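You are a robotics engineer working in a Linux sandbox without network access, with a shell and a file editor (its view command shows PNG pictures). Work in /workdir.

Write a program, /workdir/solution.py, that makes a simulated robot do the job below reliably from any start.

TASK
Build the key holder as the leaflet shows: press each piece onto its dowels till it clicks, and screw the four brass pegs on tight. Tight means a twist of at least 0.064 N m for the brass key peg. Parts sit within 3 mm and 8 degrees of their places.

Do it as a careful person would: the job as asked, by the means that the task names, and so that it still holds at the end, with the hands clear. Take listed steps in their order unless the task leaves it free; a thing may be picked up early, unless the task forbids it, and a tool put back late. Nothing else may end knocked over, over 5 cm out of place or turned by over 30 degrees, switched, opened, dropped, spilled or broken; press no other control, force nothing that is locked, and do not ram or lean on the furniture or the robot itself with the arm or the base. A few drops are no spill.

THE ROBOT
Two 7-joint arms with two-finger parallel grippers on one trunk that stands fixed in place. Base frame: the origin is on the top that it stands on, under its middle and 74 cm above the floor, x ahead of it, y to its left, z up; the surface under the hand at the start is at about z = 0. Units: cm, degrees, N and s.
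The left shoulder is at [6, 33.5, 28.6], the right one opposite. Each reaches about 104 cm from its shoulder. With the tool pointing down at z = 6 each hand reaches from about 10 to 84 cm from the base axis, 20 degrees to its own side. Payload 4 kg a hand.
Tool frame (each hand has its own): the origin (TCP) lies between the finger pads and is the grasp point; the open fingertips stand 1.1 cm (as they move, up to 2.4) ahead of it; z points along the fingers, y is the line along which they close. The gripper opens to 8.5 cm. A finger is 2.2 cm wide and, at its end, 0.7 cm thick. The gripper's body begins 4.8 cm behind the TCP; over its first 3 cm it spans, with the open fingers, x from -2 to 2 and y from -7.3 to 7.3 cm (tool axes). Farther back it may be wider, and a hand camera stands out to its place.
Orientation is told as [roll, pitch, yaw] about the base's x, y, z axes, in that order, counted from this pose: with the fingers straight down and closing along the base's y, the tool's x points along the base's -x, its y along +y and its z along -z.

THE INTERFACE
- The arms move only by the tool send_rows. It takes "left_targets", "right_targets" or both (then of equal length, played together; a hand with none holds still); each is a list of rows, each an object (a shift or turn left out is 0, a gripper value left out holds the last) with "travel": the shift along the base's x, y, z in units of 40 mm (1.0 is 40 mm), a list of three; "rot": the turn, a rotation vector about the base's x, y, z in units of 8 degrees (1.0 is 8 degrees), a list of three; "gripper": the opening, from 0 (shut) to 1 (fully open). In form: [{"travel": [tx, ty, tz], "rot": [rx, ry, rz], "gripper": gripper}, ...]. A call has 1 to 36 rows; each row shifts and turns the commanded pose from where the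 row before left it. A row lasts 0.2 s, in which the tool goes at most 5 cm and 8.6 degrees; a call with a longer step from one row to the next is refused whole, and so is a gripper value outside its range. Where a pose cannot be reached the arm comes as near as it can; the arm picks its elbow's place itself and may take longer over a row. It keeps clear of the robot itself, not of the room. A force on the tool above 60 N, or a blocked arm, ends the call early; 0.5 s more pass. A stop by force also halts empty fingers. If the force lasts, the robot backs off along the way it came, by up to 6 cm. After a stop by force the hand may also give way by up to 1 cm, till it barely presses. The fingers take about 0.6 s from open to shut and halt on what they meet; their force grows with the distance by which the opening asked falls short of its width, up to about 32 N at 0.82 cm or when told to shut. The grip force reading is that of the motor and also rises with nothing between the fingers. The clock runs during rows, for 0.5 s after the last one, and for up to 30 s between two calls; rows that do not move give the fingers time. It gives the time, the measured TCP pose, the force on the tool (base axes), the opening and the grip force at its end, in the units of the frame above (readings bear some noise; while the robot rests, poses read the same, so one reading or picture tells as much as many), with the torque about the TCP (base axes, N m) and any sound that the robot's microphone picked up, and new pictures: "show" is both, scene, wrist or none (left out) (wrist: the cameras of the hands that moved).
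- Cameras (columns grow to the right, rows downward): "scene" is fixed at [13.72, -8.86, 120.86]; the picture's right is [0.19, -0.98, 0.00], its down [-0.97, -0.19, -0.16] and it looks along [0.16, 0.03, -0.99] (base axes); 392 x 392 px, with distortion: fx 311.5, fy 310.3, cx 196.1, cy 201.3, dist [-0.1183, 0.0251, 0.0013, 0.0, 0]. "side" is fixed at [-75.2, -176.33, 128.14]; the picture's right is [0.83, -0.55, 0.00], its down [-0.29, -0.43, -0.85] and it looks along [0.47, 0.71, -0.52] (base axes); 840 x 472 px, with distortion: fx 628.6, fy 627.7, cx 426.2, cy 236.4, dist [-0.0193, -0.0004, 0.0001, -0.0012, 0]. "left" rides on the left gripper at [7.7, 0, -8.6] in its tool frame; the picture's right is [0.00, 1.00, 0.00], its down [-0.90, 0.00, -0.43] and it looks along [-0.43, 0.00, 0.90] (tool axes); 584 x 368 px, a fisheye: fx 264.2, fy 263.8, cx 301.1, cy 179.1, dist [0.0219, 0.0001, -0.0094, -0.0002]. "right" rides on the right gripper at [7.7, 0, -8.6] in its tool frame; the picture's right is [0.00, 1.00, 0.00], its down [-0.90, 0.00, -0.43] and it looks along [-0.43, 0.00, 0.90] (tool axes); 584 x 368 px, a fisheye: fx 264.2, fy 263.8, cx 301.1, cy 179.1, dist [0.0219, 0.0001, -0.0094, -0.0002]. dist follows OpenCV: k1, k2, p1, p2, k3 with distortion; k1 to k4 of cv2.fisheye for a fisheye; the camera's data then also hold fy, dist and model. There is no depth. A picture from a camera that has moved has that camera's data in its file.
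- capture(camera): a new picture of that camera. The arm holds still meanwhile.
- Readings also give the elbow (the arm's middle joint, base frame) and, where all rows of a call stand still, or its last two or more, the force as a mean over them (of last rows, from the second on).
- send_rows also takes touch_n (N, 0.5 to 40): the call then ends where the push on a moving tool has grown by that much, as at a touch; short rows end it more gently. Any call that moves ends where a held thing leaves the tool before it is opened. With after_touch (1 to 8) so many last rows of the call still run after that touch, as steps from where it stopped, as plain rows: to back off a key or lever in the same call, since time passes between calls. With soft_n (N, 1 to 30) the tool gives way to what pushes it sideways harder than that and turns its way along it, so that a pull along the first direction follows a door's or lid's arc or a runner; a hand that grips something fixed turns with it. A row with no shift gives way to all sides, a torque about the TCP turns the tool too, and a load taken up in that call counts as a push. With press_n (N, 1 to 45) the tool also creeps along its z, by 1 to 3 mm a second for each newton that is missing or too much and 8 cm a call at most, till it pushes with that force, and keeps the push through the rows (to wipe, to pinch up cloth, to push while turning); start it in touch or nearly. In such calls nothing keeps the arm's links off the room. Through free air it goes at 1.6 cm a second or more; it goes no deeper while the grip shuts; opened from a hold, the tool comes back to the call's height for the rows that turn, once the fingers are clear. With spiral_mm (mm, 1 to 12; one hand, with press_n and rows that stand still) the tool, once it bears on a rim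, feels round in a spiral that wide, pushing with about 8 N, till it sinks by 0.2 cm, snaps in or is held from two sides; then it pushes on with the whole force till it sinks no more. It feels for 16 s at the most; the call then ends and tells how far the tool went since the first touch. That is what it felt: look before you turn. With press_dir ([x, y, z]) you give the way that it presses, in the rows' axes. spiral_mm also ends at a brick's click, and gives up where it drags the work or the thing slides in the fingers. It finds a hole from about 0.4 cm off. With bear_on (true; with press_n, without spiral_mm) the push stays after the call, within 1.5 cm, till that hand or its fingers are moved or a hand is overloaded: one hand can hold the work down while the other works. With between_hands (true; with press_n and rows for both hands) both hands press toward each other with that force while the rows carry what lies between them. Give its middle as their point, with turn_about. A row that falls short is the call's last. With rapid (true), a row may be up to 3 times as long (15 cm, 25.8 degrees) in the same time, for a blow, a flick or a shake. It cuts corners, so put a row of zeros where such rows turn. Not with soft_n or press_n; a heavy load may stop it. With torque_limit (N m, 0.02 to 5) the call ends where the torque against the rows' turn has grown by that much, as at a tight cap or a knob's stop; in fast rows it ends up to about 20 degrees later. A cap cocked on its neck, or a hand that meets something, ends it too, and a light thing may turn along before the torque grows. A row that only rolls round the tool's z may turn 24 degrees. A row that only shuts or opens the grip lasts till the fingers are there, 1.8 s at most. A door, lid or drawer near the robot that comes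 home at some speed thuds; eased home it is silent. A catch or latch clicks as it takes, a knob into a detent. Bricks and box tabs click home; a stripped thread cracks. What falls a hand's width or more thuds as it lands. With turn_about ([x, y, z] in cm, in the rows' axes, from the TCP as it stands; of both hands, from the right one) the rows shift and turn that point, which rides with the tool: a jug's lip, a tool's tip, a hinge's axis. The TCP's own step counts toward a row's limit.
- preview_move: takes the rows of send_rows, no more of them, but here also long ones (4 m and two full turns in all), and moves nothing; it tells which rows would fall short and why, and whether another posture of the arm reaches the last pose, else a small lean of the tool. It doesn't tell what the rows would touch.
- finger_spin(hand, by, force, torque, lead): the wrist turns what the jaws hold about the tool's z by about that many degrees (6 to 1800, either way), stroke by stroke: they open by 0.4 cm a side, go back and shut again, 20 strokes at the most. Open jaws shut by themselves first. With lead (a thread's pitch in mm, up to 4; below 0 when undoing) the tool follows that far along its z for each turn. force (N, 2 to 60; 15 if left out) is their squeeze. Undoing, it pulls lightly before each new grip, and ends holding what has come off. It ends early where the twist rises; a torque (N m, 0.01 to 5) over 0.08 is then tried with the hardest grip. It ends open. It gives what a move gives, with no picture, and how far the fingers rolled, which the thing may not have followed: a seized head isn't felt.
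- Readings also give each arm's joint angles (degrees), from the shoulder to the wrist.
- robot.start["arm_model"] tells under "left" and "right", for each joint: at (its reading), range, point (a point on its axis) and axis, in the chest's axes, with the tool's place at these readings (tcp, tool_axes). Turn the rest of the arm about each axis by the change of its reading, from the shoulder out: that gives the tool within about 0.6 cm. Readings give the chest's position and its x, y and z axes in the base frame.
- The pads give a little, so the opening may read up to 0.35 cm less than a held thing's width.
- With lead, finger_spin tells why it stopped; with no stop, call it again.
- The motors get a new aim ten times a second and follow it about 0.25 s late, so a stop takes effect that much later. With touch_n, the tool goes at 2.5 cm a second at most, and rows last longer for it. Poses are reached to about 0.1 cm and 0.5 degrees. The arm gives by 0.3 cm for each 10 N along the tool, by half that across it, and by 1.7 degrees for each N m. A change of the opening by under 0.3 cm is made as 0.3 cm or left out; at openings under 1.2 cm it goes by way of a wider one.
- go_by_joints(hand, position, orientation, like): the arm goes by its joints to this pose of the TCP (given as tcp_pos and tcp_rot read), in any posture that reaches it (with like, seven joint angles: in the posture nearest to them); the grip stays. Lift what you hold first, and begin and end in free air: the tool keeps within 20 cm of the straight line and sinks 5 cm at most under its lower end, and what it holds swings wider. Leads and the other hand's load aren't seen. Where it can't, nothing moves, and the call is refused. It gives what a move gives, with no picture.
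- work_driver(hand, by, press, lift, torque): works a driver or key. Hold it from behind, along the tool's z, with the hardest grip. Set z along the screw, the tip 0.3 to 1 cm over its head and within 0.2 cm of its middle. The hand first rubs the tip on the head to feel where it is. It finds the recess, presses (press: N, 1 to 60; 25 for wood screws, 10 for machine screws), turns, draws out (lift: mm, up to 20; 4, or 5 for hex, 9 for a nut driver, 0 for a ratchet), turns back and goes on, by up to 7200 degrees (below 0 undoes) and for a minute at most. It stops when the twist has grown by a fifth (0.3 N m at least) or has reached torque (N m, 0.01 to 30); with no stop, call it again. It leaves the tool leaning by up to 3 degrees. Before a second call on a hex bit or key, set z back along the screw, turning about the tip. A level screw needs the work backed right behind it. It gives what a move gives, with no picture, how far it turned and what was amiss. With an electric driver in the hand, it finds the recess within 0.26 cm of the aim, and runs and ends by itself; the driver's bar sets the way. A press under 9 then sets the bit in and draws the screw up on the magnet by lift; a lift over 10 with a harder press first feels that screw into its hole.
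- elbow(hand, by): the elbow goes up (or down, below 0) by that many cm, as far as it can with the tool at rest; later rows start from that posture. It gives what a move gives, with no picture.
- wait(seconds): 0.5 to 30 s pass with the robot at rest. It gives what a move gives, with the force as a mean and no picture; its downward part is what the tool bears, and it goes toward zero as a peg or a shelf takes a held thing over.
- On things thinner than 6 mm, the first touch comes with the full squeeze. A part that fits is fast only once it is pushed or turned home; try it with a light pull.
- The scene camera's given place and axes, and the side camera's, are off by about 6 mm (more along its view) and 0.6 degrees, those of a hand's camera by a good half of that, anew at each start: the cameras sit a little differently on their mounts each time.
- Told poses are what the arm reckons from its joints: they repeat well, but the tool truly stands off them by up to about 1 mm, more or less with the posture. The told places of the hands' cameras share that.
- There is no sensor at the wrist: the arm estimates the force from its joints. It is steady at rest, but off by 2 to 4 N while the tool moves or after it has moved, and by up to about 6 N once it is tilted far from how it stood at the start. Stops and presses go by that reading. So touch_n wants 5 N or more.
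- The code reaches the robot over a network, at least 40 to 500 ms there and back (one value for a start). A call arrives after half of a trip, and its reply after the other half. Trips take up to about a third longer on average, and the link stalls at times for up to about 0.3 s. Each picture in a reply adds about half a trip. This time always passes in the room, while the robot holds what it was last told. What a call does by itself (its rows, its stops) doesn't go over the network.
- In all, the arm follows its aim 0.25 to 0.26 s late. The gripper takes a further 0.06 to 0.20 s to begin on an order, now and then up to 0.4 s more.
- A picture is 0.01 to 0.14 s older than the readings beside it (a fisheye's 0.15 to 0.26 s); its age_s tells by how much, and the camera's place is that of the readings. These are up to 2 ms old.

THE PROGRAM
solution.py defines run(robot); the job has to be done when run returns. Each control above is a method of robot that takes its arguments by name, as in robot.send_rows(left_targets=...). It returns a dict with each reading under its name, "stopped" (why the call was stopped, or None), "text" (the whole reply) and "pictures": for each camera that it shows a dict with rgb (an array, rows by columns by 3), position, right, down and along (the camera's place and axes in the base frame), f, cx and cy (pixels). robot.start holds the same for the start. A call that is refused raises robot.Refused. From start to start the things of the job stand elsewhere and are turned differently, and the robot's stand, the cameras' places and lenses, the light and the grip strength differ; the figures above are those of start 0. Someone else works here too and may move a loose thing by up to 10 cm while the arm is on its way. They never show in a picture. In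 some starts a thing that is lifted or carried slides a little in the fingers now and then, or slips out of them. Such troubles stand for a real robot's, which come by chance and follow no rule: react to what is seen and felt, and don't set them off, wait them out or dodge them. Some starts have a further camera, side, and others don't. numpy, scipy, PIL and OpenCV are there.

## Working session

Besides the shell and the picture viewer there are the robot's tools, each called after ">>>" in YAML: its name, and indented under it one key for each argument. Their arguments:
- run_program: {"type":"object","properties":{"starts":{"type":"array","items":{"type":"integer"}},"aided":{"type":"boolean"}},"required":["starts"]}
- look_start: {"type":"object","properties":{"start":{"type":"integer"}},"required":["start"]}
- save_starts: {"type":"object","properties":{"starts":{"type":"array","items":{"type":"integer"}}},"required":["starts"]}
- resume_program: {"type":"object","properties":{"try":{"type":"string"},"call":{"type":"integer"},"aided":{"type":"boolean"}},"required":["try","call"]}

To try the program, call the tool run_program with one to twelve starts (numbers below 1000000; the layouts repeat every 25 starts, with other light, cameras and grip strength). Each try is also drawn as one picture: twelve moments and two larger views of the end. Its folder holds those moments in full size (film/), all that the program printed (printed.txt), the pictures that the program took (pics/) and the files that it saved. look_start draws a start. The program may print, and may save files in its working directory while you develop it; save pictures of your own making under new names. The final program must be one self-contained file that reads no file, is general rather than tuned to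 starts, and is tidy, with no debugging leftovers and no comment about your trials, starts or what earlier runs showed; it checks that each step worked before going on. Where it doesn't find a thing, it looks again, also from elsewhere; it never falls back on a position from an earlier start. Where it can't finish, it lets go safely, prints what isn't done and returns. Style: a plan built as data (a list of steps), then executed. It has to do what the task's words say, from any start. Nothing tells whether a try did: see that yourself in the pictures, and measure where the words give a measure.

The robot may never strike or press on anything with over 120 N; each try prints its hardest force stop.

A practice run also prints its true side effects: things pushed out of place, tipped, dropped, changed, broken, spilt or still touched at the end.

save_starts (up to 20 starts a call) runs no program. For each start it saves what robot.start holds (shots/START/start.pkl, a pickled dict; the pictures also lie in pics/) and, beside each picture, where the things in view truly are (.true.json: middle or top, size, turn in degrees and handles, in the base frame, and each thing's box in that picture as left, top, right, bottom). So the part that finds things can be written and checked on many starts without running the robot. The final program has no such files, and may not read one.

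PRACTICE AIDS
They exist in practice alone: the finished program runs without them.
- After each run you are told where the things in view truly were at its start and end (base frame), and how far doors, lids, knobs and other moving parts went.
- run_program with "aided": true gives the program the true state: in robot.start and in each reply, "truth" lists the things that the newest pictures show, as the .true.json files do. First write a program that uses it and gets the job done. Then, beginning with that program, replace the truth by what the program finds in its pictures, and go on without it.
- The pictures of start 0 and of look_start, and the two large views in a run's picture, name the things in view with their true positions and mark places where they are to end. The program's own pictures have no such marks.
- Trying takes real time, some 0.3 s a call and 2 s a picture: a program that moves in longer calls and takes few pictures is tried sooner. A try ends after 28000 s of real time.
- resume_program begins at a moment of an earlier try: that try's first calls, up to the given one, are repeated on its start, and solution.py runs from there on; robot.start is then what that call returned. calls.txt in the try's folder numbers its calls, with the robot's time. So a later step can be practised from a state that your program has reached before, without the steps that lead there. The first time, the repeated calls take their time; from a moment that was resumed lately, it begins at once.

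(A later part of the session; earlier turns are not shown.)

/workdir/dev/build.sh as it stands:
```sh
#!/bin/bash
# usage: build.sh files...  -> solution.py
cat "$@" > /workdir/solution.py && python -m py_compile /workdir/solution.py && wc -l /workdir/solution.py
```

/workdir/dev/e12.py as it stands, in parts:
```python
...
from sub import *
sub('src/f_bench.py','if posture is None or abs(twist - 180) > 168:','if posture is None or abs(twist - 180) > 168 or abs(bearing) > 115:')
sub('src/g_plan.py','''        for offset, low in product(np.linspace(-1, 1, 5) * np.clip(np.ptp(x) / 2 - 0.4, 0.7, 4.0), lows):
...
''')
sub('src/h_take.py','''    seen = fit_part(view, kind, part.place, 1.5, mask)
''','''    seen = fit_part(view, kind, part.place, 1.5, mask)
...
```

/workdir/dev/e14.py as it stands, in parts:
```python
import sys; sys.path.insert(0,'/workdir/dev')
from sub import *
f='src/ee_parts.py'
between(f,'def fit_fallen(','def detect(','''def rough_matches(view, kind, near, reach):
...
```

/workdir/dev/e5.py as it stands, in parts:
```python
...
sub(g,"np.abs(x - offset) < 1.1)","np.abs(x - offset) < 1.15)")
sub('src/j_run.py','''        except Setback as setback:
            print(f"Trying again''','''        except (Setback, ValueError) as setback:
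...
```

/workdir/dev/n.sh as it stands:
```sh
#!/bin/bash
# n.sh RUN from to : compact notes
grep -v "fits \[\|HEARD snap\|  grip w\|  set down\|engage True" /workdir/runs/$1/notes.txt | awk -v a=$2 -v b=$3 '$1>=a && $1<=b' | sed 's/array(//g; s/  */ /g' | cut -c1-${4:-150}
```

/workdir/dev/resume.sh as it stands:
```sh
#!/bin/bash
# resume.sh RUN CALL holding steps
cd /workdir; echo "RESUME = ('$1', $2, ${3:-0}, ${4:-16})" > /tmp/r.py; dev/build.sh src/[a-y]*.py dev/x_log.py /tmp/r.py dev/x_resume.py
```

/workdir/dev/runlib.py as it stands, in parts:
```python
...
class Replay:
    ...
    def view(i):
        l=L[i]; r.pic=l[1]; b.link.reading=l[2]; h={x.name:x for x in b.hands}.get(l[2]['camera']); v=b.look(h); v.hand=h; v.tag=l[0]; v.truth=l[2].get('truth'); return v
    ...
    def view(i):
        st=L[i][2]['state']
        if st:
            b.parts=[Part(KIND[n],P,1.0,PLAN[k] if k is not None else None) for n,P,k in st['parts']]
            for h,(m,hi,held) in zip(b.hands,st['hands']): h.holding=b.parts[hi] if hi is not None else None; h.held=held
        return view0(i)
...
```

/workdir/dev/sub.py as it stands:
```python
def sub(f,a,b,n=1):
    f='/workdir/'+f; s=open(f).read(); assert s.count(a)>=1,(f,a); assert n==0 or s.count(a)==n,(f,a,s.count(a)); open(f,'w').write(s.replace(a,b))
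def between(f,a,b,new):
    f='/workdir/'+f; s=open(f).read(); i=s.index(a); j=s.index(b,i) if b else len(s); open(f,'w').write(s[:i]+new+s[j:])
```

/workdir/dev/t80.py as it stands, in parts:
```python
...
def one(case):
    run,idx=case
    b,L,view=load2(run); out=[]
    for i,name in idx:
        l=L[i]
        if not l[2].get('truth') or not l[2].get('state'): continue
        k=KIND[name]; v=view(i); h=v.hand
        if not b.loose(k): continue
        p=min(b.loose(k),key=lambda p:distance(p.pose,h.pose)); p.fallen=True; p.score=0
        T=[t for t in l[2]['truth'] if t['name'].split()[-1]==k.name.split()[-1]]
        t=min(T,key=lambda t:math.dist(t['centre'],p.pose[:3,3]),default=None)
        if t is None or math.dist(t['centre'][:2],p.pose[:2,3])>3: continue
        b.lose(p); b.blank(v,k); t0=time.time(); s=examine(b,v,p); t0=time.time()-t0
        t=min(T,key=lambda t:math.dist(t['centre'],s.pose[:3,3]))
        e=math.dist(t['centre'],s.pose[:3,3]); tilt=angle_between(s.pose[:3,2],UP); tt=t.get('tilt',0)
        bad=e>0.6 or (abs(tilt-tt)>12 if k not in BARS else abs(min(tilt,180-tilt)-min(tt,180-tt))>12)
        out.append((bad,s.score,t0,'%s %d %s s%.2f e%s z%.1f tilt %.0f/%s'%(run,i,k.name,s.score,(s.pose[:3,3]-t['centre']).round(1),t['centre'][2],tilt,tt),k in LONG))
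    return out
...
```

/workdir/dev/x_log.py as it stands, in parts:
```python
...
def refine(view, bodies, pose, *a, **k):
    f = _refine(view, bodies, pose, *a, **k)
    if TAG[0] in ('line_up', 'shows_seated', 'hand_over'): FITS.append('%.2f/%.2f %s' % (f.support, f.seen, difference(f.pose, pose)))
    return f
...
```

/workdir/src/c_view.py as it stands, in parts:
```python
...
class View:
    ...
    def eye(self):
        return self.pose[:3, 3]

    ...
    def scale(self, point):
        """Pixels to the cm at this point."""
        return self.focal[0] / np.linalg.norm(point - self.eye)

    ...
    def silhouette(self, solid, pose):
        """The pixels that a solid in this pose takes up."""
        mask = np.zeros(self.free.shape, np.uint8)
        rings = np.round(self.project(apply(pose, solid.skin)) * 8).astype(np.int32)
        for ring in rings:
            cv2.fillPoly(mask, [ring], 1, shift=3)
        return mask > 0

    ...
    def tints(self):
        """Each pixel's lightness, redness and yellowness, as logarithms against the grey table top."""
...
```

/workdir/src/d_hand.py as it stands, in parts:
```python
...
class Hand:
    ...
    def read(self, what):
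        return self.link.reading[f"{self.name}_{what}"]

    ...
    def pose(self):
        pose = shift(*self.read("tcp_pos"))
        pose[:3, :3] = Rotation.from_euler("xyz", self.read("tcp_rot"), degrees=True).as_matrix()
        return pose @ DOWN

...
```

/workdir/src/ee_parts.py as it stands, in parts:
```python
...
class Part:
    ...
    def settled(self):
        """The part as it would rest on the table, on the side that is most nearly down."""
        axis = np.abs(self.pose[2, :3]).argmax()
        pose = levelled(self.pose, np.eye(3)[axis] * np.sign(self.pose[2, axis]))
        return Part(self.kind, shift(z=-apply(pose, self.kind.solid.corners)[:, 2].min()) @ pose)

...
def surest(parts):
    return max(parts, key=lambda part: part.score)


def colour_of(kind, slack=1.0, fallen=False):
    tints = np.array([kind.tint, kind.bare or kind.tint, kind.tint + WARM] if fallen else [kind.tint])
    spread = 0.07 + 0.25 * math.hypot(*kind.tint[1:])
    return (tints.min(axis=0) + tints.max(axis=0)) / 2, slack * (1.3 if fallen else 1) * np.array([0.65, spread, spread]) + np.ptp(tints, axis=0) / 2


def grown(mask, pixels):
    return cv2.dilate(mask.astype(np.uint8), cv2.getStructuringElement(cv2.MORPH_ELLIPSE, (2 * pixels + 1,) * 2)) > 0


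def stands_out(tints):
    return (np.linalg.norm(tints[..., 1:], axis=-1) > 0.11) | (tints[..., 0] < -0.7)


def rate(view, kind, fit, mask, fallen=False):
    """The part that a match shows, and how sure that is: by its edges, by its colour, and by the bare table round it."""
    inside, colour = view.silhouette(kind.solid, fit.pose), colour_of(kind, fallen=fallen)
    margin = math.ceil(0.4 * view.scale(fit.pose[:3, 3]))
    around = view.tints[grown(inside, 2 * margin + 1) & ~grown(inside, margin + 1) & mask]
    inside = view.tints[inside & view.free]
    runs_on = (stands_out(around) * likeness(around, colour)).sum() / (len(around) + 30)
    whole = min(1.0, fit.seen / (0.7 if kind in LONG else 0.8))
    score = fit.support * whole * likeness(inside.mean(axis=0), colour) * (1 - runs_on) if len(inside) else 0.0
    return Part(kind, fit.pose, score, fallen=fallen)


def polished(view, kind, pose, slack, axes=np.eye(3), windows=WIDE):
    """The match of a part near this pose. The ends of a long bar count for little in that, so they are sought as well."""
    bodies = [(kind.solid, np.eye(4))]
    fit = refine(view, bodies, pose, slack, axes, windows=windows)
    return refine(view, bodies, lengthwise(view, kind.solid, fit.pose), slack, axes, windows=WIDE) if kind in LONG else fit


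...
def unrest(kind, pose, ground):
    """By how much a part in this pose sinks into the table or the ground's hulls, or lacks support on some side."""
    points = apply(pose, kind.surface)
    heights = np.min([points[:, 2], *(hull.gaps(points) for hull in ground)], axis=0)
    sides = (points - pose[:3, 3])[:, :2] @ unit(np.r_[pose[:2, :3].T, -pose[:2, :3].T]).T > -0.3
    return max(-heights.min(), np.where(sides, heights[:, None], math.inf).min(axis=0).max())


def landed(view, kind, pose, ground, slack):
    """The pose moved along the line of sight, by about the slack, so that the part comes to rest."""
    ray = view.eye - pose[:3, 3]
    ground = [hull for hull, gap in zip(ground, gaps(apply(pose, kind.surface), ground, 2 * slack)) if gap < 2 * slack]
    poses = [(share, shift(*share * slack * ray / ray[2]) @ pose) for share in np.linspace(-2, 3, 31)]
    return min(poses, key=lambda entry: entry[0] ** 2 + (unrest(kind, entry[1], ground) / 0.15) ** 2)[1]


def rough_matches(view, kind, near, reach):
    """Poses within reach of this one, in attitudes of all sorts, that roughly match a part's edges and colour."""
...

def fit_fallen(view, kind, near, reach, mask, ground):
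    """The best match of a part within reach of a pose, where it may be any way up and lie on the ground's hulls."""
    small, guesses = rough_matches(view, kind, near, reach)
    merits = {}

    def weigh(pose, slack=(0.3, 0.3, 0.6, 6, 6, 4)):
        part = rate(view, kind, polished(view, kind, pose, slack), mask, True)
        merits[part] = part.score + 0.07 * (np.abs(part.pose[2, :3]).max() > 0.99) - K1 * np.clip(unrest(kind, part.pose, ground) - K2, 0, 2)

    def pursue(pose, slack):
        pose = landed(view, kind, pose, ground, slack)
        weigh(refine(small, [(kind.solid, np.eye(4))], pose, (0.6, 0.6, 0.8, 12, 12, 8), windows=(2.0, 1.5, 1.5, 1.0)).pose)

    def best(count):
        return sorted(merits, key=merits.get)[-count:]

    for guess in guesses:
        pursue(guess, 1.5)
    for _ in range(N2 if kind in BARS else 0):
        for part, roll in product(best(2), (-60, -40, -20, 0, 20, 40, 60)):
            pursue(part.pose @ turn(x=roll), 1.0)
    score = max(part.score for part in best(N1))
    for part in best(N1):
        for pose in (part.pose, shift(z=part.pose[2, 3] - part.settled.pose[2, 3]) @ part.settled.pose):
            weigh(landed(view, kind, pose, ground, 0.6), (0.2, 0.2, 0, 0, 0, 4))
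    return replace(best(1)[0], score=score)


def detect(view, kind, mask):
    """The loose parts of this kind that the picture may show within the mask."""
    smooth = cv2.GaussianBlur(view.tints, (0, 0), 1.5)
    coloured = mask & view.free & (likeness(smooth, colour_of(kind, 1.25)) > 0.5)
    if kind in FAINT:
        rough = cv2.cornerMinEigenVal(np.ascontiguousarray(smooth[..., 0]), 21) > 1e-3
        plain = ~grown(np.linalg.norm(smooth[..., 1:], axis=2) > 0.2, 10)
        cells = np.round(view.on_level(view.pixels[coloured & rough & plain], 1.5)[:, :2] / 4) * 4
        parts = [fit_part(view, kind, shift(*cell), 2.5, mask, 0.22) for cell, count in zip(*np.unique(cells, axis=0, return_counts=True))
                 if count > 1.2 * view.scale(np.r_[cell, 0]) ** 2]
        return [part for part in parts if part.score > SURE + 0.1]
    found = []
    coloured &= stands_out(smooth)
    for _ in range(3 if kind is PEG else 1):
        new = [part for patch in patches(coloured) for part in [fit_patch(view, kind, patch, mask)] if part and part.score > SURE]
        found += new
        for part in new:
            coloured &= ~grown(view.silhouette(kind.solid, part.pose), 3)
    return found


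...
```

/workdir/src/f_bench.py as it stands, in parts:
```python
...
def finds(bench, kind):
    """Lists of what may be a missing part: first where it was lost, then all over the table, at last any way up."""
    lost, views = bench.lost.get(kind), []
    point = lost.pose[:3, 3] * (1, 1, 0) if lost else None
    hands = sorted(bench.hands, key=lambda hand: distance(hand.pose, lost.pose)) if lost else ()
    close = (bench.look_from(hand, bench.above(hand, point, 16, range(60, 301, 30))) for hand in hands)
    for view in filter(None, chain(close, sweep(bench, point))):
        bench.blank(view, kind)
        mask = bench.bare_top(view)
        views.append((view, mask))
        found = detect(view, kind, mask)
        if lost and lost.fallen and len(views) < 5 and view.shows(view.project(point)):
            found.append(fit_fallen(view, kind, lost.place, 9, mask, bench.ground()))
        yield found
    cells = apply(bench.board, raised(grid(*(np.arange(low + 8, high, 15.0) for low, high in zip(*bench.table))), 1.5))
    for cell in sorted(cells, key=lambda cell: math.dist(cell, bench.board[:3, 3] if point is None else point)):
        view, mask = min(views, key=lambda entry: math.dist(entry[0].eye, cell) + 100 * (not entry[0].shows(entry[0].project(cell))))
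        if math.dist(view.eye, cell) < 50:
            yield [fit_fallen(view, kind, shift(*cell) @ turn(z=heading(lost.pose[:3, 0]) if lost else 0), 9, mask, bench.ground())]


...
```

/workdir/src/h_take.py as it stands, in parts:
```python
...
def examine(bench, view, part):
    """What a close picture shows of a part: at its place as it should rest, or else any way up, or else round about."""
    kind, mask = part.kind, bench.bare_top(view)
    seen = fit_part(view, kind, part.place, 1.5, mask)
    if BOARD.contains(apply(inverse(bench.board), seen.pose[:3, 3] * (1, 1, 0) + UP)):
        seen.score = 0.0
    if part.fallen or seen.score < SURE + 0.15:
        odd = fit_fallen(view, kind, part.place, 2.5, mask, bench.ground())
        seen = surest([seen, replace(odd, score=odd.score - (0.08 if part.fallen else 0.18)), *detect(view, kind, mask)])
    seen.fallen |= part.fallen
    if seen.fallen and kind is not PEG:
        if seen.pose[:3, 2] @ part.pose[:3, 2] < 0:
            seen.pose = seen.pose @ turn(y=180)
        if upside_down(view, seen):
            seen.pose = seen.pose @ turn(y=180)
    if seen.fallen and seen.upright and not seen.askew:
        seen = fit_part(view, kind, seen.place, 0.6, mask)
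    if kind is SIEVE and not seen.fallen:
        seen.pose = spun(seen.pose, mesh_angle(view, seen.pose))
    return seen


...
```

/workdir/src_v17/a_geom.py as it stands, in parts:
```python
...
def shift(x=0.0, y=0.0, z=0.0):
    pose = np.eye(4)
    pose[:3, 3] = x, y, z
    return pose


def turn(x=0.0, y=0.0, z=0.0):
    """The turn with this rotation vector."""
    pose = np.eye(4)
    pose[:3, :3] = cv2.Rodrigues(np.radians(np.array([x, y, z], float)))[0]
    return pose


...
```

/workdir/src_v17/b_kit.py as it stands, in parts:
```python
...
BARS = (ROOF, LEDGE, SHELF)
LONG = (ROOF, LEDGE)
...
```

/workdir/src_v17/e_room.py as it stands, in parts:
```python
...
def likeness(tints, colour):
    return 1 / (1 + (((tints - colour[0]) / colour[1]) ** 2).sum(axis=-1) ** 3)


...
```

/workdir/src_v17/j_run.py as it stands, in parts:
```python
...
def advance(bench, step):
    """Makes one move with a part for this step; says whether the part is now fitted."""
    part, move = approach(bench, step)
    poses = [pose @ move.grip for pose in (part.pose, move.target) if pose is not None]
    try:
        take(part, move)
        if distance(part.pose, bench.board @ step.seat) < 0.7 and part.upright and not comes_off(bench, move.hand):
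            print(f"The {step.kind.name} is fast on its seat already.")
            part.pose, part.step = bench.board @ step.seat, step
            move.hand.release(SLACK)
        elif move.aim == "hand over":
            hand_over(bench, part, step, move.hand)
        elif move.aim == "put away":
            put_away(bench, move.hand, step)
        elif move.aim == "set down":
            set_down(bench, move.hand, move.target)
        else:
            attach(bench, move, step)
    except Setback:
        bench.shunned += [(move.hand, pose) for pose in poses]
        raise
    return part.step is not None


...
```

View /workdir/pics/m.png

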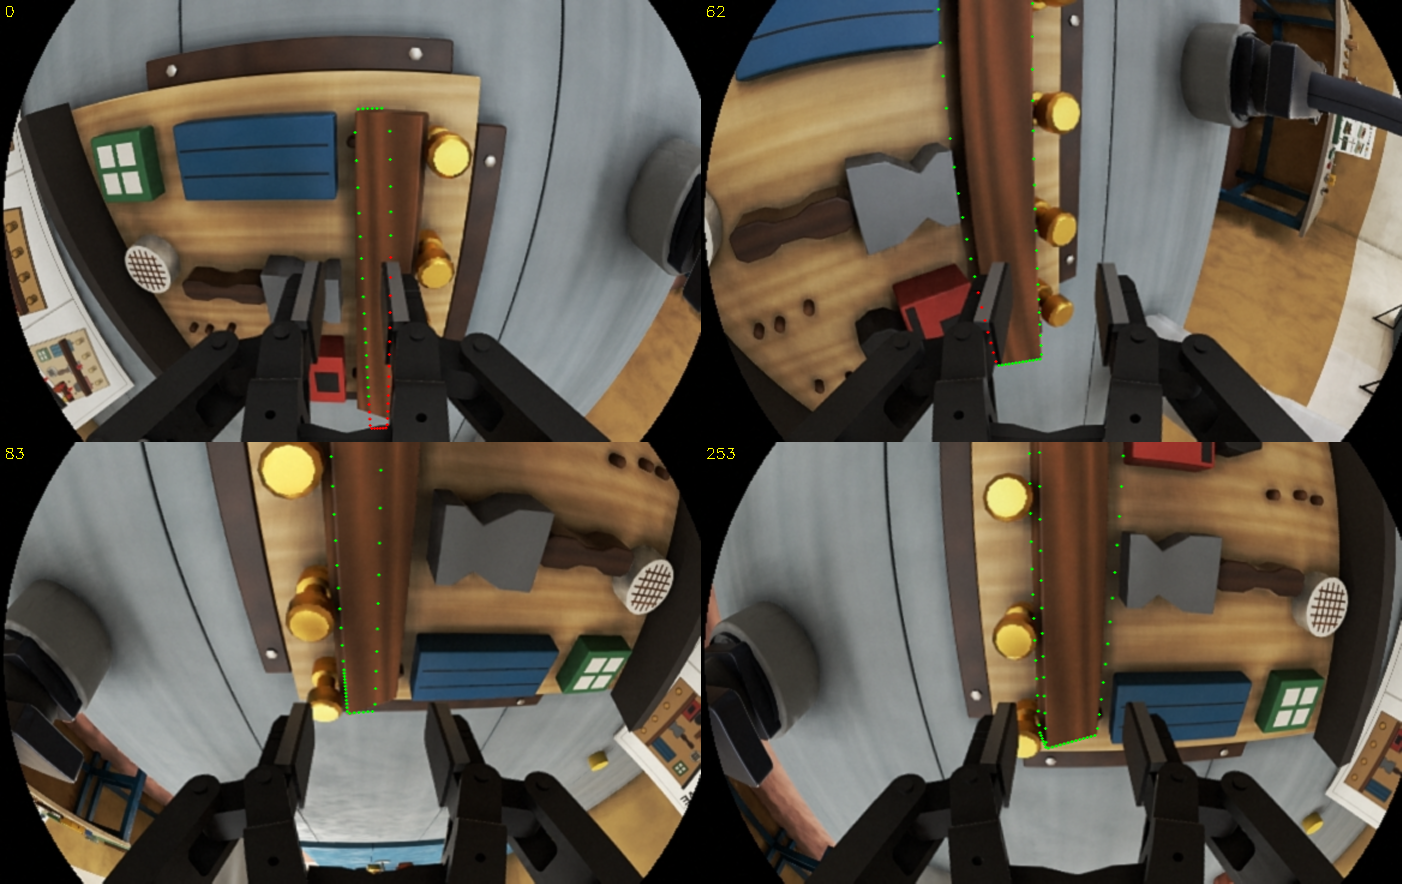

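```bash
cd /workdir; cat > dev/e15.py <<'E'
import sys; sys.path.insert(0,'/workdir/dev')
from sub import *
f='src/ee_parts.py'
between(f,'def rate(','def polished(','''def rate(view, kind, fit, mask, fallen=False):
    """The part that a match shows, and how sure that is: by its edges, by its colour, and by that colour's end at its outline."""
    inside, colour = view.silhouette(kind.solid, fit.pose), colour_of(kind, fallen=fallen)
    if not (inside & view.free).any():
        return Part(kind, fit.pose, 0.0, fallen=fallen)
    margin, tint = math.ceil(0.4 * view.scale(fit.pose[:3, 3])), view.tints[inside & view.free].mean(axis=0)
    around = view.tints[grown(inside, 2 * margin + 1) & ~grown(inside, margin + 1) & (view.free if fallen else mask)]
    runs_on = (stands_out(around) * likeness(around, (tint, (0.4, 0.08, 0.08)) if fallen else colour)).sum() / (len(around) + 30)
    whole = min(1.0, fit.seen / (0.7 if kind in LONG else 0.8))
    return Part(kind, fit.pose, fit.support * whole * likeness(tint, colour) * (1 - runs_on), fallen=fallen)


''')
sub(f,'''    for guess in guesses:
        pursue(guess, 1.5)
''','''    for guess, slack in product(guesses, (0.1, 1.5) if kind in BARS else (1.5,)):
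        pursue(guess, slack)
''')
E
python dev/e15.py; cd dev; export OMP_NUM_THREADS=1 OPENBLAS_NUM_THREADS=1; sed -i 's/abs(min(tilt,180-tilt)-min(tt,180-tt))>12/abs(min(tilt,180-tilt)-min(tt,180-tt))>25/' t80.py; time K1=0.35 K2=0.2 N2=1 python t80.py '023_*' '01[6-9]_*' '020_*'
```

```text
023_start20 0 ledge s0.36 e[ 0.7 -0.3  1.5] z2.5 tilt 90/67
023_start20 62 ledge s0.67 e[0.8 0.2 1.4] z2.5 tilt 113/68
023_start20 83 ledge s0.29 e[-0.5  2.2  0.5] z2.5 tilt 5/68
023_start20 96 ledge s0.62 e[-0.  -0.8 -0.1] z2.5 tilt 90/68
023_start20 157 ledge s0.46 e[0.3 1.6 0.6] z2.5 tilt 92/68
023_start20 250 ledge s0.56 e[0.1 0.  1.3] z2.5 tilt 110/68
023_start20 253 ledge s0.56 e[ 0.2 -0.2  1.7] z2.5 tilt 109/68
018_start6 80 shelf s0.47 e[-1.1 -0.2 -2.8] z4.4 tilt 13/17
018_start6 81 shelf s0.46 e[-1.9  2.1 -4.4] z5.4 tilt 84/35
018_start6 210 shelf s0.35 e[-0.8 -0.3 -3.2] z3.9 tilt 90/99
019_start12 39 brass peg s0.66 e[-0.6  0.7  0.2] z2.9 tilt 152/0
019_start12 40 brass peg s0.51 e[ 1.1 -0.7 -0. ] z2.9 tilt 143/0
019_start14 181 pot s0.62 e[ 0.1 -0.2  0.1] z2.5 tilt 16/90
020_start14 47 brass peg s0.56 e[-0.7  0.1  0.9] z2.0 tilt 153/93
small 88 bad 7 [0.562 0.675 0.744 0.79 ] t 1.8
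long 52 bad 7 [0.448 0.491 0.581 0.716] t 4.8
real	3m44.875s
user	6m55.619s
sys	0m1.606s
```

```bash
cd /workdir; cat > dev/e16.py <<'E'
import sys,re; sys.path.insert(0,'/workdir/dev')
from sub import *
f='src/ee_parts.py'
s=open(f).read(); s=re.sub(r"import os; K1.*\n","",s); open(f,'w').write(s)
between(f,'def fit_fallen(','def detect(','''def fit_fallen(view, kind, near, reach, mask, ground):
    """The best match of a part within reach of a pose, where it may be any way up and lie on the ground's hulls."""
    small, guesses = rough_matches(view, kind, near, reach)
    merits = {}

    def weigh(pose, slack):
        part = rate(view, kind, polished(view, kind, pose, slack), mask, True)
        square = np.abs(part.pose[2, :3]).max() > 0.99
        merits[part] = part.score + 0.07 * square - 0.35 * np.clip(unrest(kind, part.pose, ground) - 0.2, 0, 2)

    def pursue(pose, depth):
        pose = landed(view, kind, pose, ground, depth)
        rough = refine(small, [(kind.solid, np.eye(4))], pose, (0.6, 0.6, 0.8, 12, 12, 8), windows=(2.0, 1.5, 1.5, 1.0))
        weigh(rough.pose, (0.3, 0.3, 0.6, 6, 6, 4))

    def leaders():
        return sorted(merits, key=merits.get)[-2:]

    for guess, depth in product(guesses, (0.1, 1.5) if kind in BARS else (1.5,)):
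        pursue(guess, depth)
    for part, roll in product(leaders(), range(-60, 61, 20) if kind in BARS else ()):
        pursue(part.pose @ turn(x=roll), 1.0)
    score = surest(leaders()).score
    for part in leaders():
        for pose in (part.pose, shift(z=part.pose[2, 3] - part.settled.pose[2, 3]) @ part.settled.pose):
            weigh(landed(view, kind, pose, ground, 0.6), (0.2, 0.2, 0, 0, 0, 4))
    return replace(leaders()[-1], score=score)


''')
f='src/h_take.py'
sub(f,'''    seen.fallen |= part.fallen
''','''    if part.fallen and part.score > seen.score:
        still = rate(view, kind, refine(view, [(kind.solid, np.eye(4))], part.pose, (0.1, 0.1, 0.05, 1, 1, 1)), mask, True)
        if still.score > max(0.3, seen.score - 0.1):
            seen = replace(still, score=(still.score + part.score) / 2)
    seen.fallen |= part.fallen
''')
sub(f,'fit_fallen(view, kind, part.place,','fit_fallen(view, kind, part.pose,')
sub('src/f_bench.py','fit_fallen(view, kind, lost.place,','fit_fallen(view, kind, lost.pose,')
E
python dev/e16.py; dev/resume.sh 020_start20 672 0 1
```

```text
2369 /workdir/solution.py
```

>>> resume_program:
  try: "020_start20"
  call: 671
  aided: true

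```text
start 20: the program ran to its end; ended at 1965 s after 148 calls; force stops 0; side effects: none; picture: runs/024_start20/film.png
truly, at the start (base frame, cm): miniature ledge middle [26.4, 24.1, 1.6], turned -5.0 degrees; miniature roof middle [35.5, -14.0, 2.0], turned -14.0 degrees; miniature shelf middle [51.9, 46.1, 0.7], turned 40.0 degrees; miniature stove middle [35.3, 36.6, 1.1], turned 37.0 degrees; miniature pot middle [25.2, 40.5, 1.0], turned 72.0 degrees; miniature mortar middle [25.6, 30.6, 1.1], turned -158.0 degrees; miniature pestle middle [39.3, 29.8, 0.9], turned 73.0 degrees; miniature door middle [39.0, 46.9, 0.8], turned 164.0 degrees; miniature window middle [58.7, -28.7, 0.8], turned 4.0 degrees; miniature water jar middle [45.9, -34.6, 1.0], turned 175.0 degrees; miniature cheese middle [54.8, -22.9, 0.9], turned -172.0 degrees; miniature sieve middle [24.0, -46.2, 0.8], turned 128.0 degrees; brass key peg middle [29.6, -34.4, 1.0], turned 40.0 degrees; brass key peg middle [40.0, -30.5, 1.0], turned 61.0 degrees; brass key peg middle [40.0, -25.0, 1.0], turned 17.0 degrees; brass key peg middle [34.2, -27.3, 1.0], turned 23.0 degrees
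truly, at the end (base frame, cm): miniature ledge middle [25.5, 6.0, 2.8], turned -90.0 degrees; miniature roof middle [42.3, 6.0, 3.2], turned 90.0 degrees; miniature shelf middle [51.9, 46.1, 0.7], turned 40.0 degrees; miniature stove middle [28.2, 13.8, 2.3], turned -90.0 degrees; miniature pot middle [31.5, 13.8, 2.2], turned -90.0 degrees; miniature mortar middle [28.5, 5.8, 2.3], turned -90.0 degrees; miniature pestle middle [33.7, 5.8, 2.1], turned 90.0 degrees; miniature door middle [30.4, -2.4, 2.0], turned 90.0 degrees; miniature window middle [39.0, -2.4, 2.0], turned 90.0 degrees; miniature water jar middle [45.9, -34.6, 1.0], turned 175.0 degrees; miniature cheese middle [54.8, -22.9, 0.9], turned -172.0 degrees; miniature sieve middle [39.3, 4.6, 2.0], turned -179.0 degrees; brass key peg middle [21.2, -3.0, 2.9], turned -140.0 degrees; brass key peg middle [21.3, 3.0, 2.9], turned -118.0 degrees; brass key peg middle [21.3, 9.0, 2.9], turned -124.0 degrees; brass key peg middle [21.3, 15.0, 2.9], turned -125.0 degrees
t1589 Trying again, as the fingers met something by the ledge.
t1610 Trying again, as the fingers met something by the ledge.
t1654 Trying again, as the fingers did not get the ledge as meant.
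t1678 Trying again, as the fingers did not get the ledge as meant.
t1702 Trying again, as the fingers did not get the ledge as meant.
t1727 Trying again, as the fingers did not get the ledge as meant.
t1762 Trying again, as the ledge slipped out of the fingers.
t1830 Trying again, as the ledge slipped out of the fingers.
t1965 Not done 3
CHECK ['shelf [17.17 32.9  -1.8 ] -50', 'water jar [  8.47 -45.4   -1.2 ] -95', 'cheese [ 17.97 -38.7   -1.2 ] 0']
```

```bash
cd /workdir; dev/n.sh 024_start20 0 9999 130 | grep -v "holes False" | cut -c1-130 | head -60; grep "grip w" runs/024_start20/notes.txt
```

```text
1576 c3 p1 sight ledge ('0.65', [-0.02, 0.05, -0. ]), 'FALLEN tilt 0')
1576 c3 p1 take ledge set down left at [25.54 5.92 2.8 ] r37 t148 l0 w1.40 -> [41.52 29.01 1.6 ] t185 c2.3
1589 c5 p1 PRINT Trying again, as the fingers met something by the ledge.
1597 c9 p2 sight ledge ('0.50', [-0. , -0.01, 0. ]), 'FALLEN tilt 0')
1597 c9 p2 take ledge set down left at [25.53 5.91 2.8 ] r37 t148 l0 w1.40 -> [41.52 29.01 1.6 ] t213 c5.3
1610 c11 p2 PRINT Trying again, as the fingers met something by the ledge.
1625 c17 p3 sight ledge ('0.68', [-1.66, 1.35, -0.19]), 'FALLEN tilt 89')
1637 c20 p4 sight ledge ('0.64', [-0.12, 0.03, 0.01]), 'FALLEN tilt 89')
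1637 c20 p4 take ledge put away right at [23.76 7.29 2.62] r38 t152 l0 w3.20 c7.8
1654 c24 p4 PRINT Trying again, as the fingers did not get the ledge as meant.
1662 c28 p5 sight ledge ('0.60', [-0.01, 0.01, 0. ]), 'FALLEN tilt 89')
1662 c28 p5 take ledge put away right at [23.75 7.3 2.63] r38 t152 l0 w3.21 c10.8
1678 c32 p5 PRINT Trying again, as the fingers did not get the ledge as meant.
1686 c36 p6 sight ledge ('0.60', [ 0.04, -0.03, 0. ]), 'FALLEN tilt 90')
1686 c36 p6 take ledge put away right at [23.78 7.27 2.63] r38 t152 l20 w3.21 c10.2
1702 c40 p6 PRINT Trying again, as the fingers did not get the ledge as meant.
1710 c44 p7 sight ledge ('0.63', [-0. , 0.02, -0.01]), 'FALLEN tilt 90')
1710 c44 p7 take ledge put away right at [23.78 7.28 2.62] r38 t152 l20 w3.21 c13.2
1727 c48 p7 PRINT Trying again, as the fingers did not get the ledge as meant.
1741 c54 p8 sight ledge ('0.52', [-0.07, 0.29, -0.33]), 'FALLEN tilt 68')
1741 c54 p8 take ledge put away left at [23.71 7.58 2.29] r23 t130 l20 w3.49 c11.2
1762 c60 p8 PRINT Trying again, as the ledge slipped out of the fingers.
1762 c60 p8 search ledge
1781 c68 p10 found 0.88 [24. 7.47 2.71] 83
1805 c73 p11 sight ledge ('0.78', [-0.06, 0.1 , 0.03]), 'FALLEN tilt 82')
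1805 c73 p11 take ledge put away left at [23.93 7.57 2.74] r38 t152 l20 w3.20 c10.9
1830 c81 p11 PRINT Trying again, as the ledge slipped out of the fingers.
1830 c81 p11 search ledge
1851 c89 p13 found 0.94 [27.22 9.93 4.03] 92
1870 c94 p14 sight ledge ('0.91', [-0.07, -0.12, 0. ]), 'FALLEN tilt 92')
1870 c94 p14 take ledge hand over left at [27.15 9.81 4.04] r34 t168 l2 w3.20 c0.4
1922 c120 p16 sight ledge ('0.75', [0.06, 0.04, 0. ]), '')
1922 c120 p16 take ledge fit right at [ 56.62 -33.94 1.6 ] r53 t207 l0 w1.40 -> [25.53 6. 2.8 ] t155 c2.7
1943 c130 p17 line_up held [-0.05 -0.02 0. -0. -0. -0.01] miss [-0.02 0.13 2.59 -0.78 0.06 0.21]
1955 c140 p17 lower h0.62 F [0.3, -0.9, -0.1]
1958 c141 p17 press {'press_n': 14, 'spiral_mm': 2.5} went [-0.05 0.02 0.72] -0.30 F [1.5, -0.5, -0.4] ): SANK
1960 c144 p18 seated True 0.85/0.81 [-0. 0.01 -0. -0. 0. -0.29]
1965 c146 p18 PRINT Not done 3
1965 c147 p19 CHECK ['shelf [17.17 32.9 -1.8 ] -50', 'water jar [ 8.47 -45.4 -1.2 ] -95', 'cheese [ 17.97 -38.7 -1.2 ] 0']
1758 c57 p8   grip w3.50 F19
1825 c78 p11   grip w3.27 F20
1882 c97 p14   grip w3.19 F20
1932 c123 p16   grip w1.41 F20
```

```bash
cd /workdir; python - <<'E'
import sys; sys.path.insert(0,'/workdir/dev')
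from sub import *
sub('src/j_run.py','''    except Setback:
        bench.shunned +=''','''    except Setback:
        part.score = 0.0
        bench.shunned +=''')
E
cat dev/t63.py | head -30; cd dev; export OMP_NUM_THREADS=1 OPENBLAS_NUM_THREADS=1; time python t65.py 020_start17 020_start18 020_start19 019_start13 018_start8 019_start15 2>&1 | tail -20
```

```text
# survey test: run the survey's recognition on saved pictures and compare with the truth
from runlib import *
import sys
RUNS='011_start10 011_start16 011_start22 011_start8 012_start0 012_start1 013_start1 013_start2 013_start4 014_start3 014_start6 015_start1 015_start4 016_start4 017_start0 017_start2 017_start3 017_start7'.split()
def one(run):
    b,L,view=load(run); idx=[i for i,l in enumerate(L) if l[0] in ('survey','sweep')]
    T=all_truth([L[i] for i in idx]); T=[t for t in T if any(k.name.split()[-1]==t['name'].split()[-1] for k in KINDS)]
    views=[view(i) for i in idx]
    import lib
    lib.sweep=lambda bench: views
    ALL=[]
    _d=lib.detect
    def d(*a):
        r=_d(*a); ALL.extend(r); return r
    lib.detect=d
    t0=time.process_time(); lib.survey(b); lib.detect=_d
    def true(p): return any(kind_of(t) is p.kind and math.dist(t['centre'][:2],p.pose[:2,3])<1.5 for t in T)
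    s='%s %.0fs n%d wrong %s |'%(run,time.process_time()-t0,len(b.parts),['%s %.2f'%(p.kind.name,p.score) for p in b.parts if not true(p)])
    for k in KINDS:
        tr=sorted([p.score for p in ALL if p.kind is k and true(p)])[::-1]; fa=sorted([p.score for p in ALL if p.kind is k and not true(p)])[::-1]
        if k in FAINT or not tr or tr[0]<0.6 or fa and fa[0]>tr[0]-0.15: s+=' %s T%s F%s'%(k.name,np.round(tr[:3],2),np.round(fa[:3],2))
    return s
if __name__=='__main__':
    from multiprocessing import Pool
    cv2.setNumThreads(1)
    with Pool(2) as p:
        for s in p.imap(one,sys.argv[1:] or RUNS): print(s,flush=True)
020_start17 53 mortar s0.59 e0.1 tilt 0/0 fallen False->False 


019_start13 56 brass peg s0.58 e0.1 tilt 88/88 fallen False->False 


162 [0.6   0.669 0.749 0.804]
real	1m1.174s
user	1m41.708s
sys	0m1.861s
```

```bash
cd /workdir/dev; export OMP_NUM_THREADS=1 OPENBLAS_NUM_THREADS=1; time python t63.py 017_start0 017_start2 017_start3 017_start7 018_start8 019_start13 011_start22 020_start20 2>&1 | cut -c1-200; cd ..; cp -r src src_v18; dev/build.sh src/[a-y]*.py dev/x_log.py
```

```text
017_start0 27s n16 wrong [] | sieve T[0.71 0.71] F[] mortar T[0.82 0.82 0.75] F[]
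017_start2 38s n16 wrong [] | sieve T[0.9 0.9 0.9] F[] mortar T[0.84 0.84 0.83] F[]
017_start3 29s n16 wrong [] | sieve T[0.72 0.71 0.71] F[] mortar T[0.89 0.89 0.89] F[]
017_start7 33s n16 wrong [] | sieve T[0.87 0.87 0.85] F[] mortar T[0.83 0.82 0.82] F[]
018_start8 32s n16 wrong [] | sieve T[0.87 0.77 0.77] F[] mortar T[0.78 0.78 0.78] F[]
019_start13 26s n16 wrong [] | sieve T[0.77 0.76 0.63] F[] mortar T[0.85 0.85 0.77] F[]
011_start22 28s n16 wrong [] | sieve T[0.82 0.82 0.81] F[] mortar T[0.84 0.84 0.83] F[]
020_start20 31s n16 wrong [] | sieve T[0.82 0.82 0.8 ] F[] mortar T[0.86 0.85 0.85] F[]
2345 /workdir/solution.py
real	2m15.605s
user	4m10.056s
sys	0m1.601s
```

>>> run_program:
  starts: [20,21,22,23,24]
  aided: true

```text
start 20: the program ran to its end; ended at 1867 s after 838 calls; force stops 0; side effects: none; picture: runs/025_start20/film.png
truly, at the start (base frame, cm): miniature ledge middle [26.4, 24.1, 1.6], turned -5.0 degrees; miniature roof middle [35.5, -14.0, 2.0], turned -14.0 degrees; miniature shelf middle [51.9, 46.1, 0.7], turned 40.0 degrees; miniature stove middle [35.3, 36.6, 1.1], turned 37.0 degrees; miniature pot middle [25.2, 40.5, 1.0], turned 72.0 degrees; miniature mortar middle [25.6, 30.6, 1.1], turned -158.0 degrees; miniature pestle middle [39.3, 29.8, 0.9], turned 73.0 degrees; miniature door middle [39.0, 46.9, 0.8], turned 164.0 degrees; miniature window middle [58.7, -28.7, 0.8], turned 4.0 degrees; miniature water jar middle [45.9, -34.6, 1.0], turned 175.0 degrees; miniature cheese middle [54.8, -22.9, 0.9], turned -172.0 degrees; miniature sieve middle [24.0, -46.2, 0.8], turned 128.0 degrees; brass key peg middle [29.6, -34.4, 1.0], turned 40.0 degrees; brass key peg middle [40.0, -30.5, 1.0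], turned 61.0 degrees; brass key peg middle [40.0, -25.0, 1.0], turned 17.0 degrees; brass key peg middle [34.2, -27.3, 1.0], turned 23.0 degrees
truly, at the end (base frame, cm): miniature ledge middle [25.6, 6.0, 2.8], turned -90.0 degrees; miniature roof middle [42.4, 5.9, 3.2], turned 90.0 degrees; miniature shelf middle [34.8, 13.1, 2.5], turned 90.0 degrees; miniature stove middle [28.3, 13.8, 2.3], turned -90.0 degrees; miniature pot middle [31.6, 13.7, 2.2], turned -90.0 degrees; miniature mortar middle [28.6, 5.8, 2.3], turned -90.0 degrees; miniature pestle middle [33.8, 5.7, 2.1], turned 90.0 degrees; miniature door middle [30.5, -2.4, 2.0], turned 90.0 degrees; miniature window middle [39.1, -2.5, 2.0], turned 90.0 degrees; miniature water jar middle [37.5, 10.7, 2.2], turned -91.0 degrees; miniature cheese middle [36.9, 15.7, 2.1], turned 100.0 degrees; miniature sieve middle [39.3, 4.5, 2.0], turned 180.0 degrees; brass key peg middle [21.3, -3.0, 2.9], turned -54.0 degrees; brass key peg middle [21.3, 3.0, 2.9], turned -121.0 degrees; brass key peg middle [21.4, 9.0, 2.9], turned -126.0 degrees; brass key peg middle [21.4, 15.0, 2.9], turned -82.0 degrees
t903 Trying again, as the brass peg slipped out of the fingers.
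t962 Trying again, as the brass peg slipped out of the fingers.
t1381 Trying again, as the stove slipped out of the fingers.
t1479 Trying again, as the stove slipped out of the fingers.
t1516 Trying again, as the stove slipped out of the fingers.
t1674 Trying again, as the shelf slipped out of the fingers.
t1866 The key holder is built.
CHECK all good

start 21: the program ran to its end; ended at 1922 s after 785 calls; force stops 0; side effects: none; picture: runs/025_start21/film.png
truly, at the start (base frame, cm): miniature ledge middle [33.8, 11.6, 1.6], turned 25.0 degrees; miniature roof middle [35.5, -29.0, 2.0], turned -14.0 degrees; miniature shelf middle [61.1, 15.5, 0.7], turned 131.0 degrees; miniature stove middle [44.6, 39.4, 1.1], turned 96.0 degrees; miniature pot middle [18.1, 18.9, 1.0], turned 174.0 degrees; miniature mortar middle [24.0, 32.0, 1.1], turned 49.0 degrees; miniature pestle middle [44.2, 25.3, 0.9], turned -2.0 degrees; miniature door middle [7.3, 14.7, 0.8], turned -45.0 degrees; miniature window middle [54.7, -41.9, 0.8], turned -16.0 degrees; miniature water jar middle [36.9, -44.2, 1.0], turned 103.0 degrees; miniature cheese middle [42.2, -42.1, 0.9], turned -98.0 degrees; miniature sieve middle [38.0, -62.3, 0.8], turned 110.0 degrees; brass key peg middle [30.2, -51.1, 1.0], turned -36.0 degrees; brass key peg middle [13.4, -39.9, 1.0], turned 13.0 degrees; brass key peg middle [22.6, -55.8, 1.0], turned -156.0 degrees; brass key peg middle [43.6, -48.1, 1.0], turned -103.0 degrees
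truly, at the end (base frame, cm): miniature ledge middle [25.5, -9.0, 2.8], turned 90.0 degrees; miniature roof middle [42.3, -9.0, 3.2], turned 90.0 degrees; miniature shelf middle [34.7, -1.8, 2.5], turned -90.0 degrees; miniature stove middle [28.2, -1.2, 2.3], turned -89.0 degrees; miniature pot middle [31.5, -1.2, 2.2], turned -90.0 degrees; miniature mortar middle [28.5, -9.2, 2.3], turned -90.0 degrees; miniature pestle middle [33.7, -9.2, 2.1], turned 90.0 degrees; miniature door middle [30.5, -17.4, 2.0], turned -90.0 degrees; miniature window middle [39.1, -17.4, 2.0], turned 90.0 degrees; miniature water jar middle [37.4, -4.2, 2.2], turned -89.0 degrees; miniature cheese middle [36.8, 0.8, 2.1], turned -89.0 degrees; miniature sieve middle [39.3, -10.4, 2.0], turned 180.0 degrees; brass key peg middle [21.3, -6.0, 2.9], turned -143.0 degrees; brass key peg middle [21.3, 0.0, 2.9], turned -156.0 degrees; brass key peg middle [21.3, -18.0, 2.9], turned -154.0 degrees; brass key peg middle [21.3, -12.0, 2.9], turned -133.0 degrees
t50 Looking from elsewhere: the right hand finds no free way.
t74 Looking from elsewhere: the left hand finds no free way.
t978 Trying again, as the brass peg slipped out of the fingers.
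t1378 Trying again, as the pot does not sit in the fingers as it was taken.
t1495 Trying again, as the mortar does not sit in the fingers as it was taken.
t1921 The key holder is built.
CHECK all good

start 22: the program ran to its end; ended at 1531 s after 820 calls; force stops 0; side effects: none; picture: runs/025_start22/film.png
truly, at the start (base frame, cm): miniature ledge middle [16.1, 13.5, 1.6], turned 0.0 degrees; miniature roof middle [25.5, -24.0, 2.0], turned -14.0 degrees; miniature shelf middle [21.7, 23.7, 0.7], turned -78.0 degrees; miniature stove middle [37.1, 15.2, 1.1], turned -123.0 degrees; miniature pot middle [42.9, 26.9, 1.0], turned -53.0 degrees; miniature mortar middle [39.3, 40.5, 1.1], turned -120.0 degrees; miniature pestle middle [26.9, 23.6, 0.9], turned 9.0 degrees; miniature door middle [6.8, 41.6, 0.8], turned 81.0 degrees; miniature window middle [34.5, -55.9, 0.8], turned 140.0 degrees; miniature water jar middle [46.4, -38.7, 1.0], turned -13.0 degrees; miniature cheese middle [31.9, -44.6, 0.9], turned 106.0 degrees; miniature sieve middle [31.4, -36.3, 0.8], turned 137.0 degrees; brass key peg middle [25.7, -43.3, 1.0], turned 96.0 degrees; brass key peg middle [15.3, -52.9, 1.0], turned -47.0 degrees; brass key peg middle [19.7, -42.5, 1.0], turned 165.0 degrees; brass key peg middle [24.0, -37.6, 1.0], turned -65.0 degrees
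truly, at the end (base frame, cm): miniature ledge middle [16.1, 13.5, 1.6], turned 0.0 degrees; miniature roof middle [25.5, -24.0, 2.0], turned -14.0 degrees; miniature shelf middle [21.7, 23.7, 0.7], turned -78.0 degrees; miniature stove middle [37.1, 15.2, 1.1], turned -123.0 degrees; miniature pot middle [42.9, 26.9, 1.0], turned -53.0 degrees; miniature mortar middle [39.3, 40.5, 1.1], turned -120.0 degrees; miniature pestle middle [26.9, 23.6, 0.9], turned 9.0 degrees; miniature door middle [6.8, 41.6, 0.8], turned 81.0 degrees; miniature window middle [29.1, -12.4, 2.0], turned -90.0 degrees; miniature water jar middle [46.4, -38.7, 1.0], turned -13.0 degrees; miniature cheese middle [31.9, -44.6, 0.9], turned 106.0 degrees; miniature sieve middle [31.4, -36.3, 0.8], turned 137.0 degrees; brass key peg middle [25.7, -43.3, 1.0], turned 96.0 degrees; brass key peg middle [15.3, -52.9, 1.0], turned -47.0 degrees; brass key peg middle [19.7, -42.5, 1.0], turned 165.0 degrees; brass key peg middle [24.0, -37.6, 1.0], turned -65.0 degrees
t41 Looking from elsewhere: the right hand finds no free way.
t158 Trying again, as no hand can get at the door.
t187 Trying again, as no hand can get at the door.
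t222 Trying again, as no hand can get at the door.
t252 Trying again, as no hand can get at the door.
t362 Looking from elsewhere: the right hand finds no free way.
t373 Trying again, as no hand can get at the door.
t373 Looking from elsewhere: the right hand finds no free way.
t1518 Stopping, as the door could not be fitted.
t1530 Not done: door, brass peg, brass peg, brass peg, brass peg, sieve, pestle, pot, mortar, stove, roof, ledge, sh
CHECK ['door [-13.67  54.03  -1.2 ] -9', 'brass peg [ 12.64 -42.62  -1.9 ] 0', 'brass peg [ 12.67 -36.62  -1.9 ] 0', 'brass peg [ 12.7  -30.62  -1.9 ] 0']

start 23: the program ran to its end; ended at 1694 s after 752 calls; force stops 0; side effects: none; picture: runs/025_start23/film.png
truly, at the start (base frame, cm): miniature ledge middle [32.0, 47.6, 0.7], turned 89.0 degrees; miniature roof middle [35.5, -19.0, 2.0], turned -13.0 degrees; miniature shelf middle [32.7, 23.1, 0.7], turned 26.0 degrees; miniature stove middle [20.8, 47.8, 1.1], turned 75.0 degrees; miniature pot middle [54.0, 47.5, 1.0], turned -42.0 degrees; miniature mortar middle [21.2, 35.8, 1.1], turned 28.0 degrees; miniature pestle middle [53.7, 35.0, 0.9], turned 106.0 degrees; miniature door middle [46.9, 20.1, 0.8], turned -12.0 degrees; miniature window middle [52.3, -29.8, 0.8], turned -6.0 degrees; miniature water jar middle [38.5, -50.9, 1.0], turned 96.0 degrees; miniature cheese middle [20.6, -37.1, 0.9], turned -124.0 degrees; miniature sieve middle [22.0, -29.6, 0.8], turned 77.0 degrees; brass key peg middle [36.3, -31.0, 1.0], turned -21.0 degrees; brass key peg middle [46.4, -42.0, 1.0], turned -141.0 degrees; brass key peg middle [33.7, -38.5, 1.0], turned -101.0 degrees; brass key peg middle [40.5, -41.2, 1.0], turned -178.0 degrees
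truly, at the end (base frame, cm): miniature ledge middle [25.5, 1.0, 2.8], turned -90.0 degrees; miniature roof middle [42.3, 1.0, 3.2], turned 90.0 degrees; miniature shelf middle [34.7, 8.2, 2.5], turned -89.0 degrees; miniature stove middle [28.2, 8.8, 2.3], turned -91.0 degrees; miniature pot middle [31.5, 8.8, 2.2], turned -90.0 degrees; miniature mortar middle [28.5, 0.8, 2.3], turned -89.0 degrees; miniature pestle middle [33.7, 0.8, 2.1], turned 90.0 degrees; miniature door middle [30.5, -7.4, 2.0], turned -90.0 degrees; miniature window middle [39.1, -7.4, 2.0], turned -90.0 degrees; miniature water jar middle [37.4, 5.8, 2.2], turned -90.0 degrees; miniature cheese middle [36.8, 10.8, 2.1], turned -105.0 degrees; miniature sieve middle [39.3, -0.4, 2.0], turned 90.0 degrees; brass key peg middle [21.3, 10.0, 2.9], turned -80.0 degrees; brass key peg middle [21.3, -8.0, 2.9], turned -138.0 degrees; brass key peg middle [21.3, 4.0, 2.9], turned -102.0 degrees; brass key peg middle [21.3, -2.0, 2.9], turned -135.0 degrees
t151 Trying again, as the fingers did not get the window as meant.
t157 The window is not where it was.
t1694 The key holder is built.
CHECK all good

start 24: the program ran to its end; ended at 1709 s after 786 calls; force stops 0; side effects: none; picture: runs/025_start24/film.png
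truly, at the start (base frame, cm): miniature ledge middle [36.4, 22.6, 1.6], turned 10.0 degrees; miniature roof middle [35.5, -19.0, 2.0], turned -14.0 degrees; miniature shelf middle [42.6, 33.4, 0.7], turned 153.0 degrees; miniature stove middle [21.2, 43.5, 1.1], turned -110.0 degrees; miniature pot middle [19.6, 31.1, 1.0], turned 164.0 degrees; miniature mortar middle [49.1, 42.0, 1.1], turned -154.0 degrees; miniature pestle middle [25.4, 30.5, 0.9], turned -150.0 degrees; miniature door middle [38.8, 44.5, 0.8], turned -71.0 degrees; miniature window middle [27.3, -30.2, 0.8], turned 6.0 degrees; miniature water jar middle [32.7, -34.4, 1.0], turned -179.0 degrees; miniature cheese middle [28.2, -43.7, 0.9], turned -84.0 degrees; miniature sieve middle [57.5, -22.8, 0.8], turned -173.0 degrees; brass key peg middle [41.7, -42.5, 1.0], turned -34.0 degrees; brass key peg middle [38.1, -29.6, 1.0], turned 173.0 degrees; brass key peg middle [42.2, -48.2, 1.0], turned -37.0 degrees; brass key peg middle [57.8, -35.4, 1.0], turned 46.0 degrees
truly, at the end (base frame, cm): miniature ledge middle [25.5, 1.0, 2.8], turned 90.0 degrees; miniature roof middle [42.3, 1.0, 3.2], turned 90.0 degrees; miniature shelf middle [34.7, 8.2, 2.5], turned 90.0 degrees; miniature stove middle [28.2, 8.8, 2.3], turned -90.0 degrees; miniature pot middle [31.5, 8.8, 2.2], turned -91.0 degrees; miniature mortar middle [28.5, 0.8, 2.3], turned -90.0 degrees; miniature pestle middle [33.7, 0.8, 2.1], turned -90.0 degrees; miniature door middle [30.5, -7.4, 2.0], turned 90.0 degrees; miniature window middle [39.1, -7.4, 2.0], turned 89.0 degrees; miniature water jar middle [37.4, 5.8, 2.2], turned -91.0 degrees; miniature cheese middle [36.8, 10.8, 2.1], turned -64.0 degrees; miniature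 sieve middle [39.3, -0.4, 2.0], turned -90.0 degrees; brass key peg middle [21.3, 4.0, 2.9], turned -129.0 degrees; brass key peg middle [21.3, 10.0, 2.9], turned -135.0 degrees; brass key peg middle [21.3, -8.0, 2.9], turned -110.0 degrees; brass key peg middle [21.3, -2.0, 2.9], turned -132.0 degrees
t221 Trying again, as the door does not sit in the fingers as it was taken.
t333 Trying again, as the brass peg slipped out of the fingers.
t1192 Trying again, as the pestle slipped out of the fingers.
t1372 Trying again, as the stove slipped out of the fingers.
t1709 The key holder is built.
CHECK all good
```

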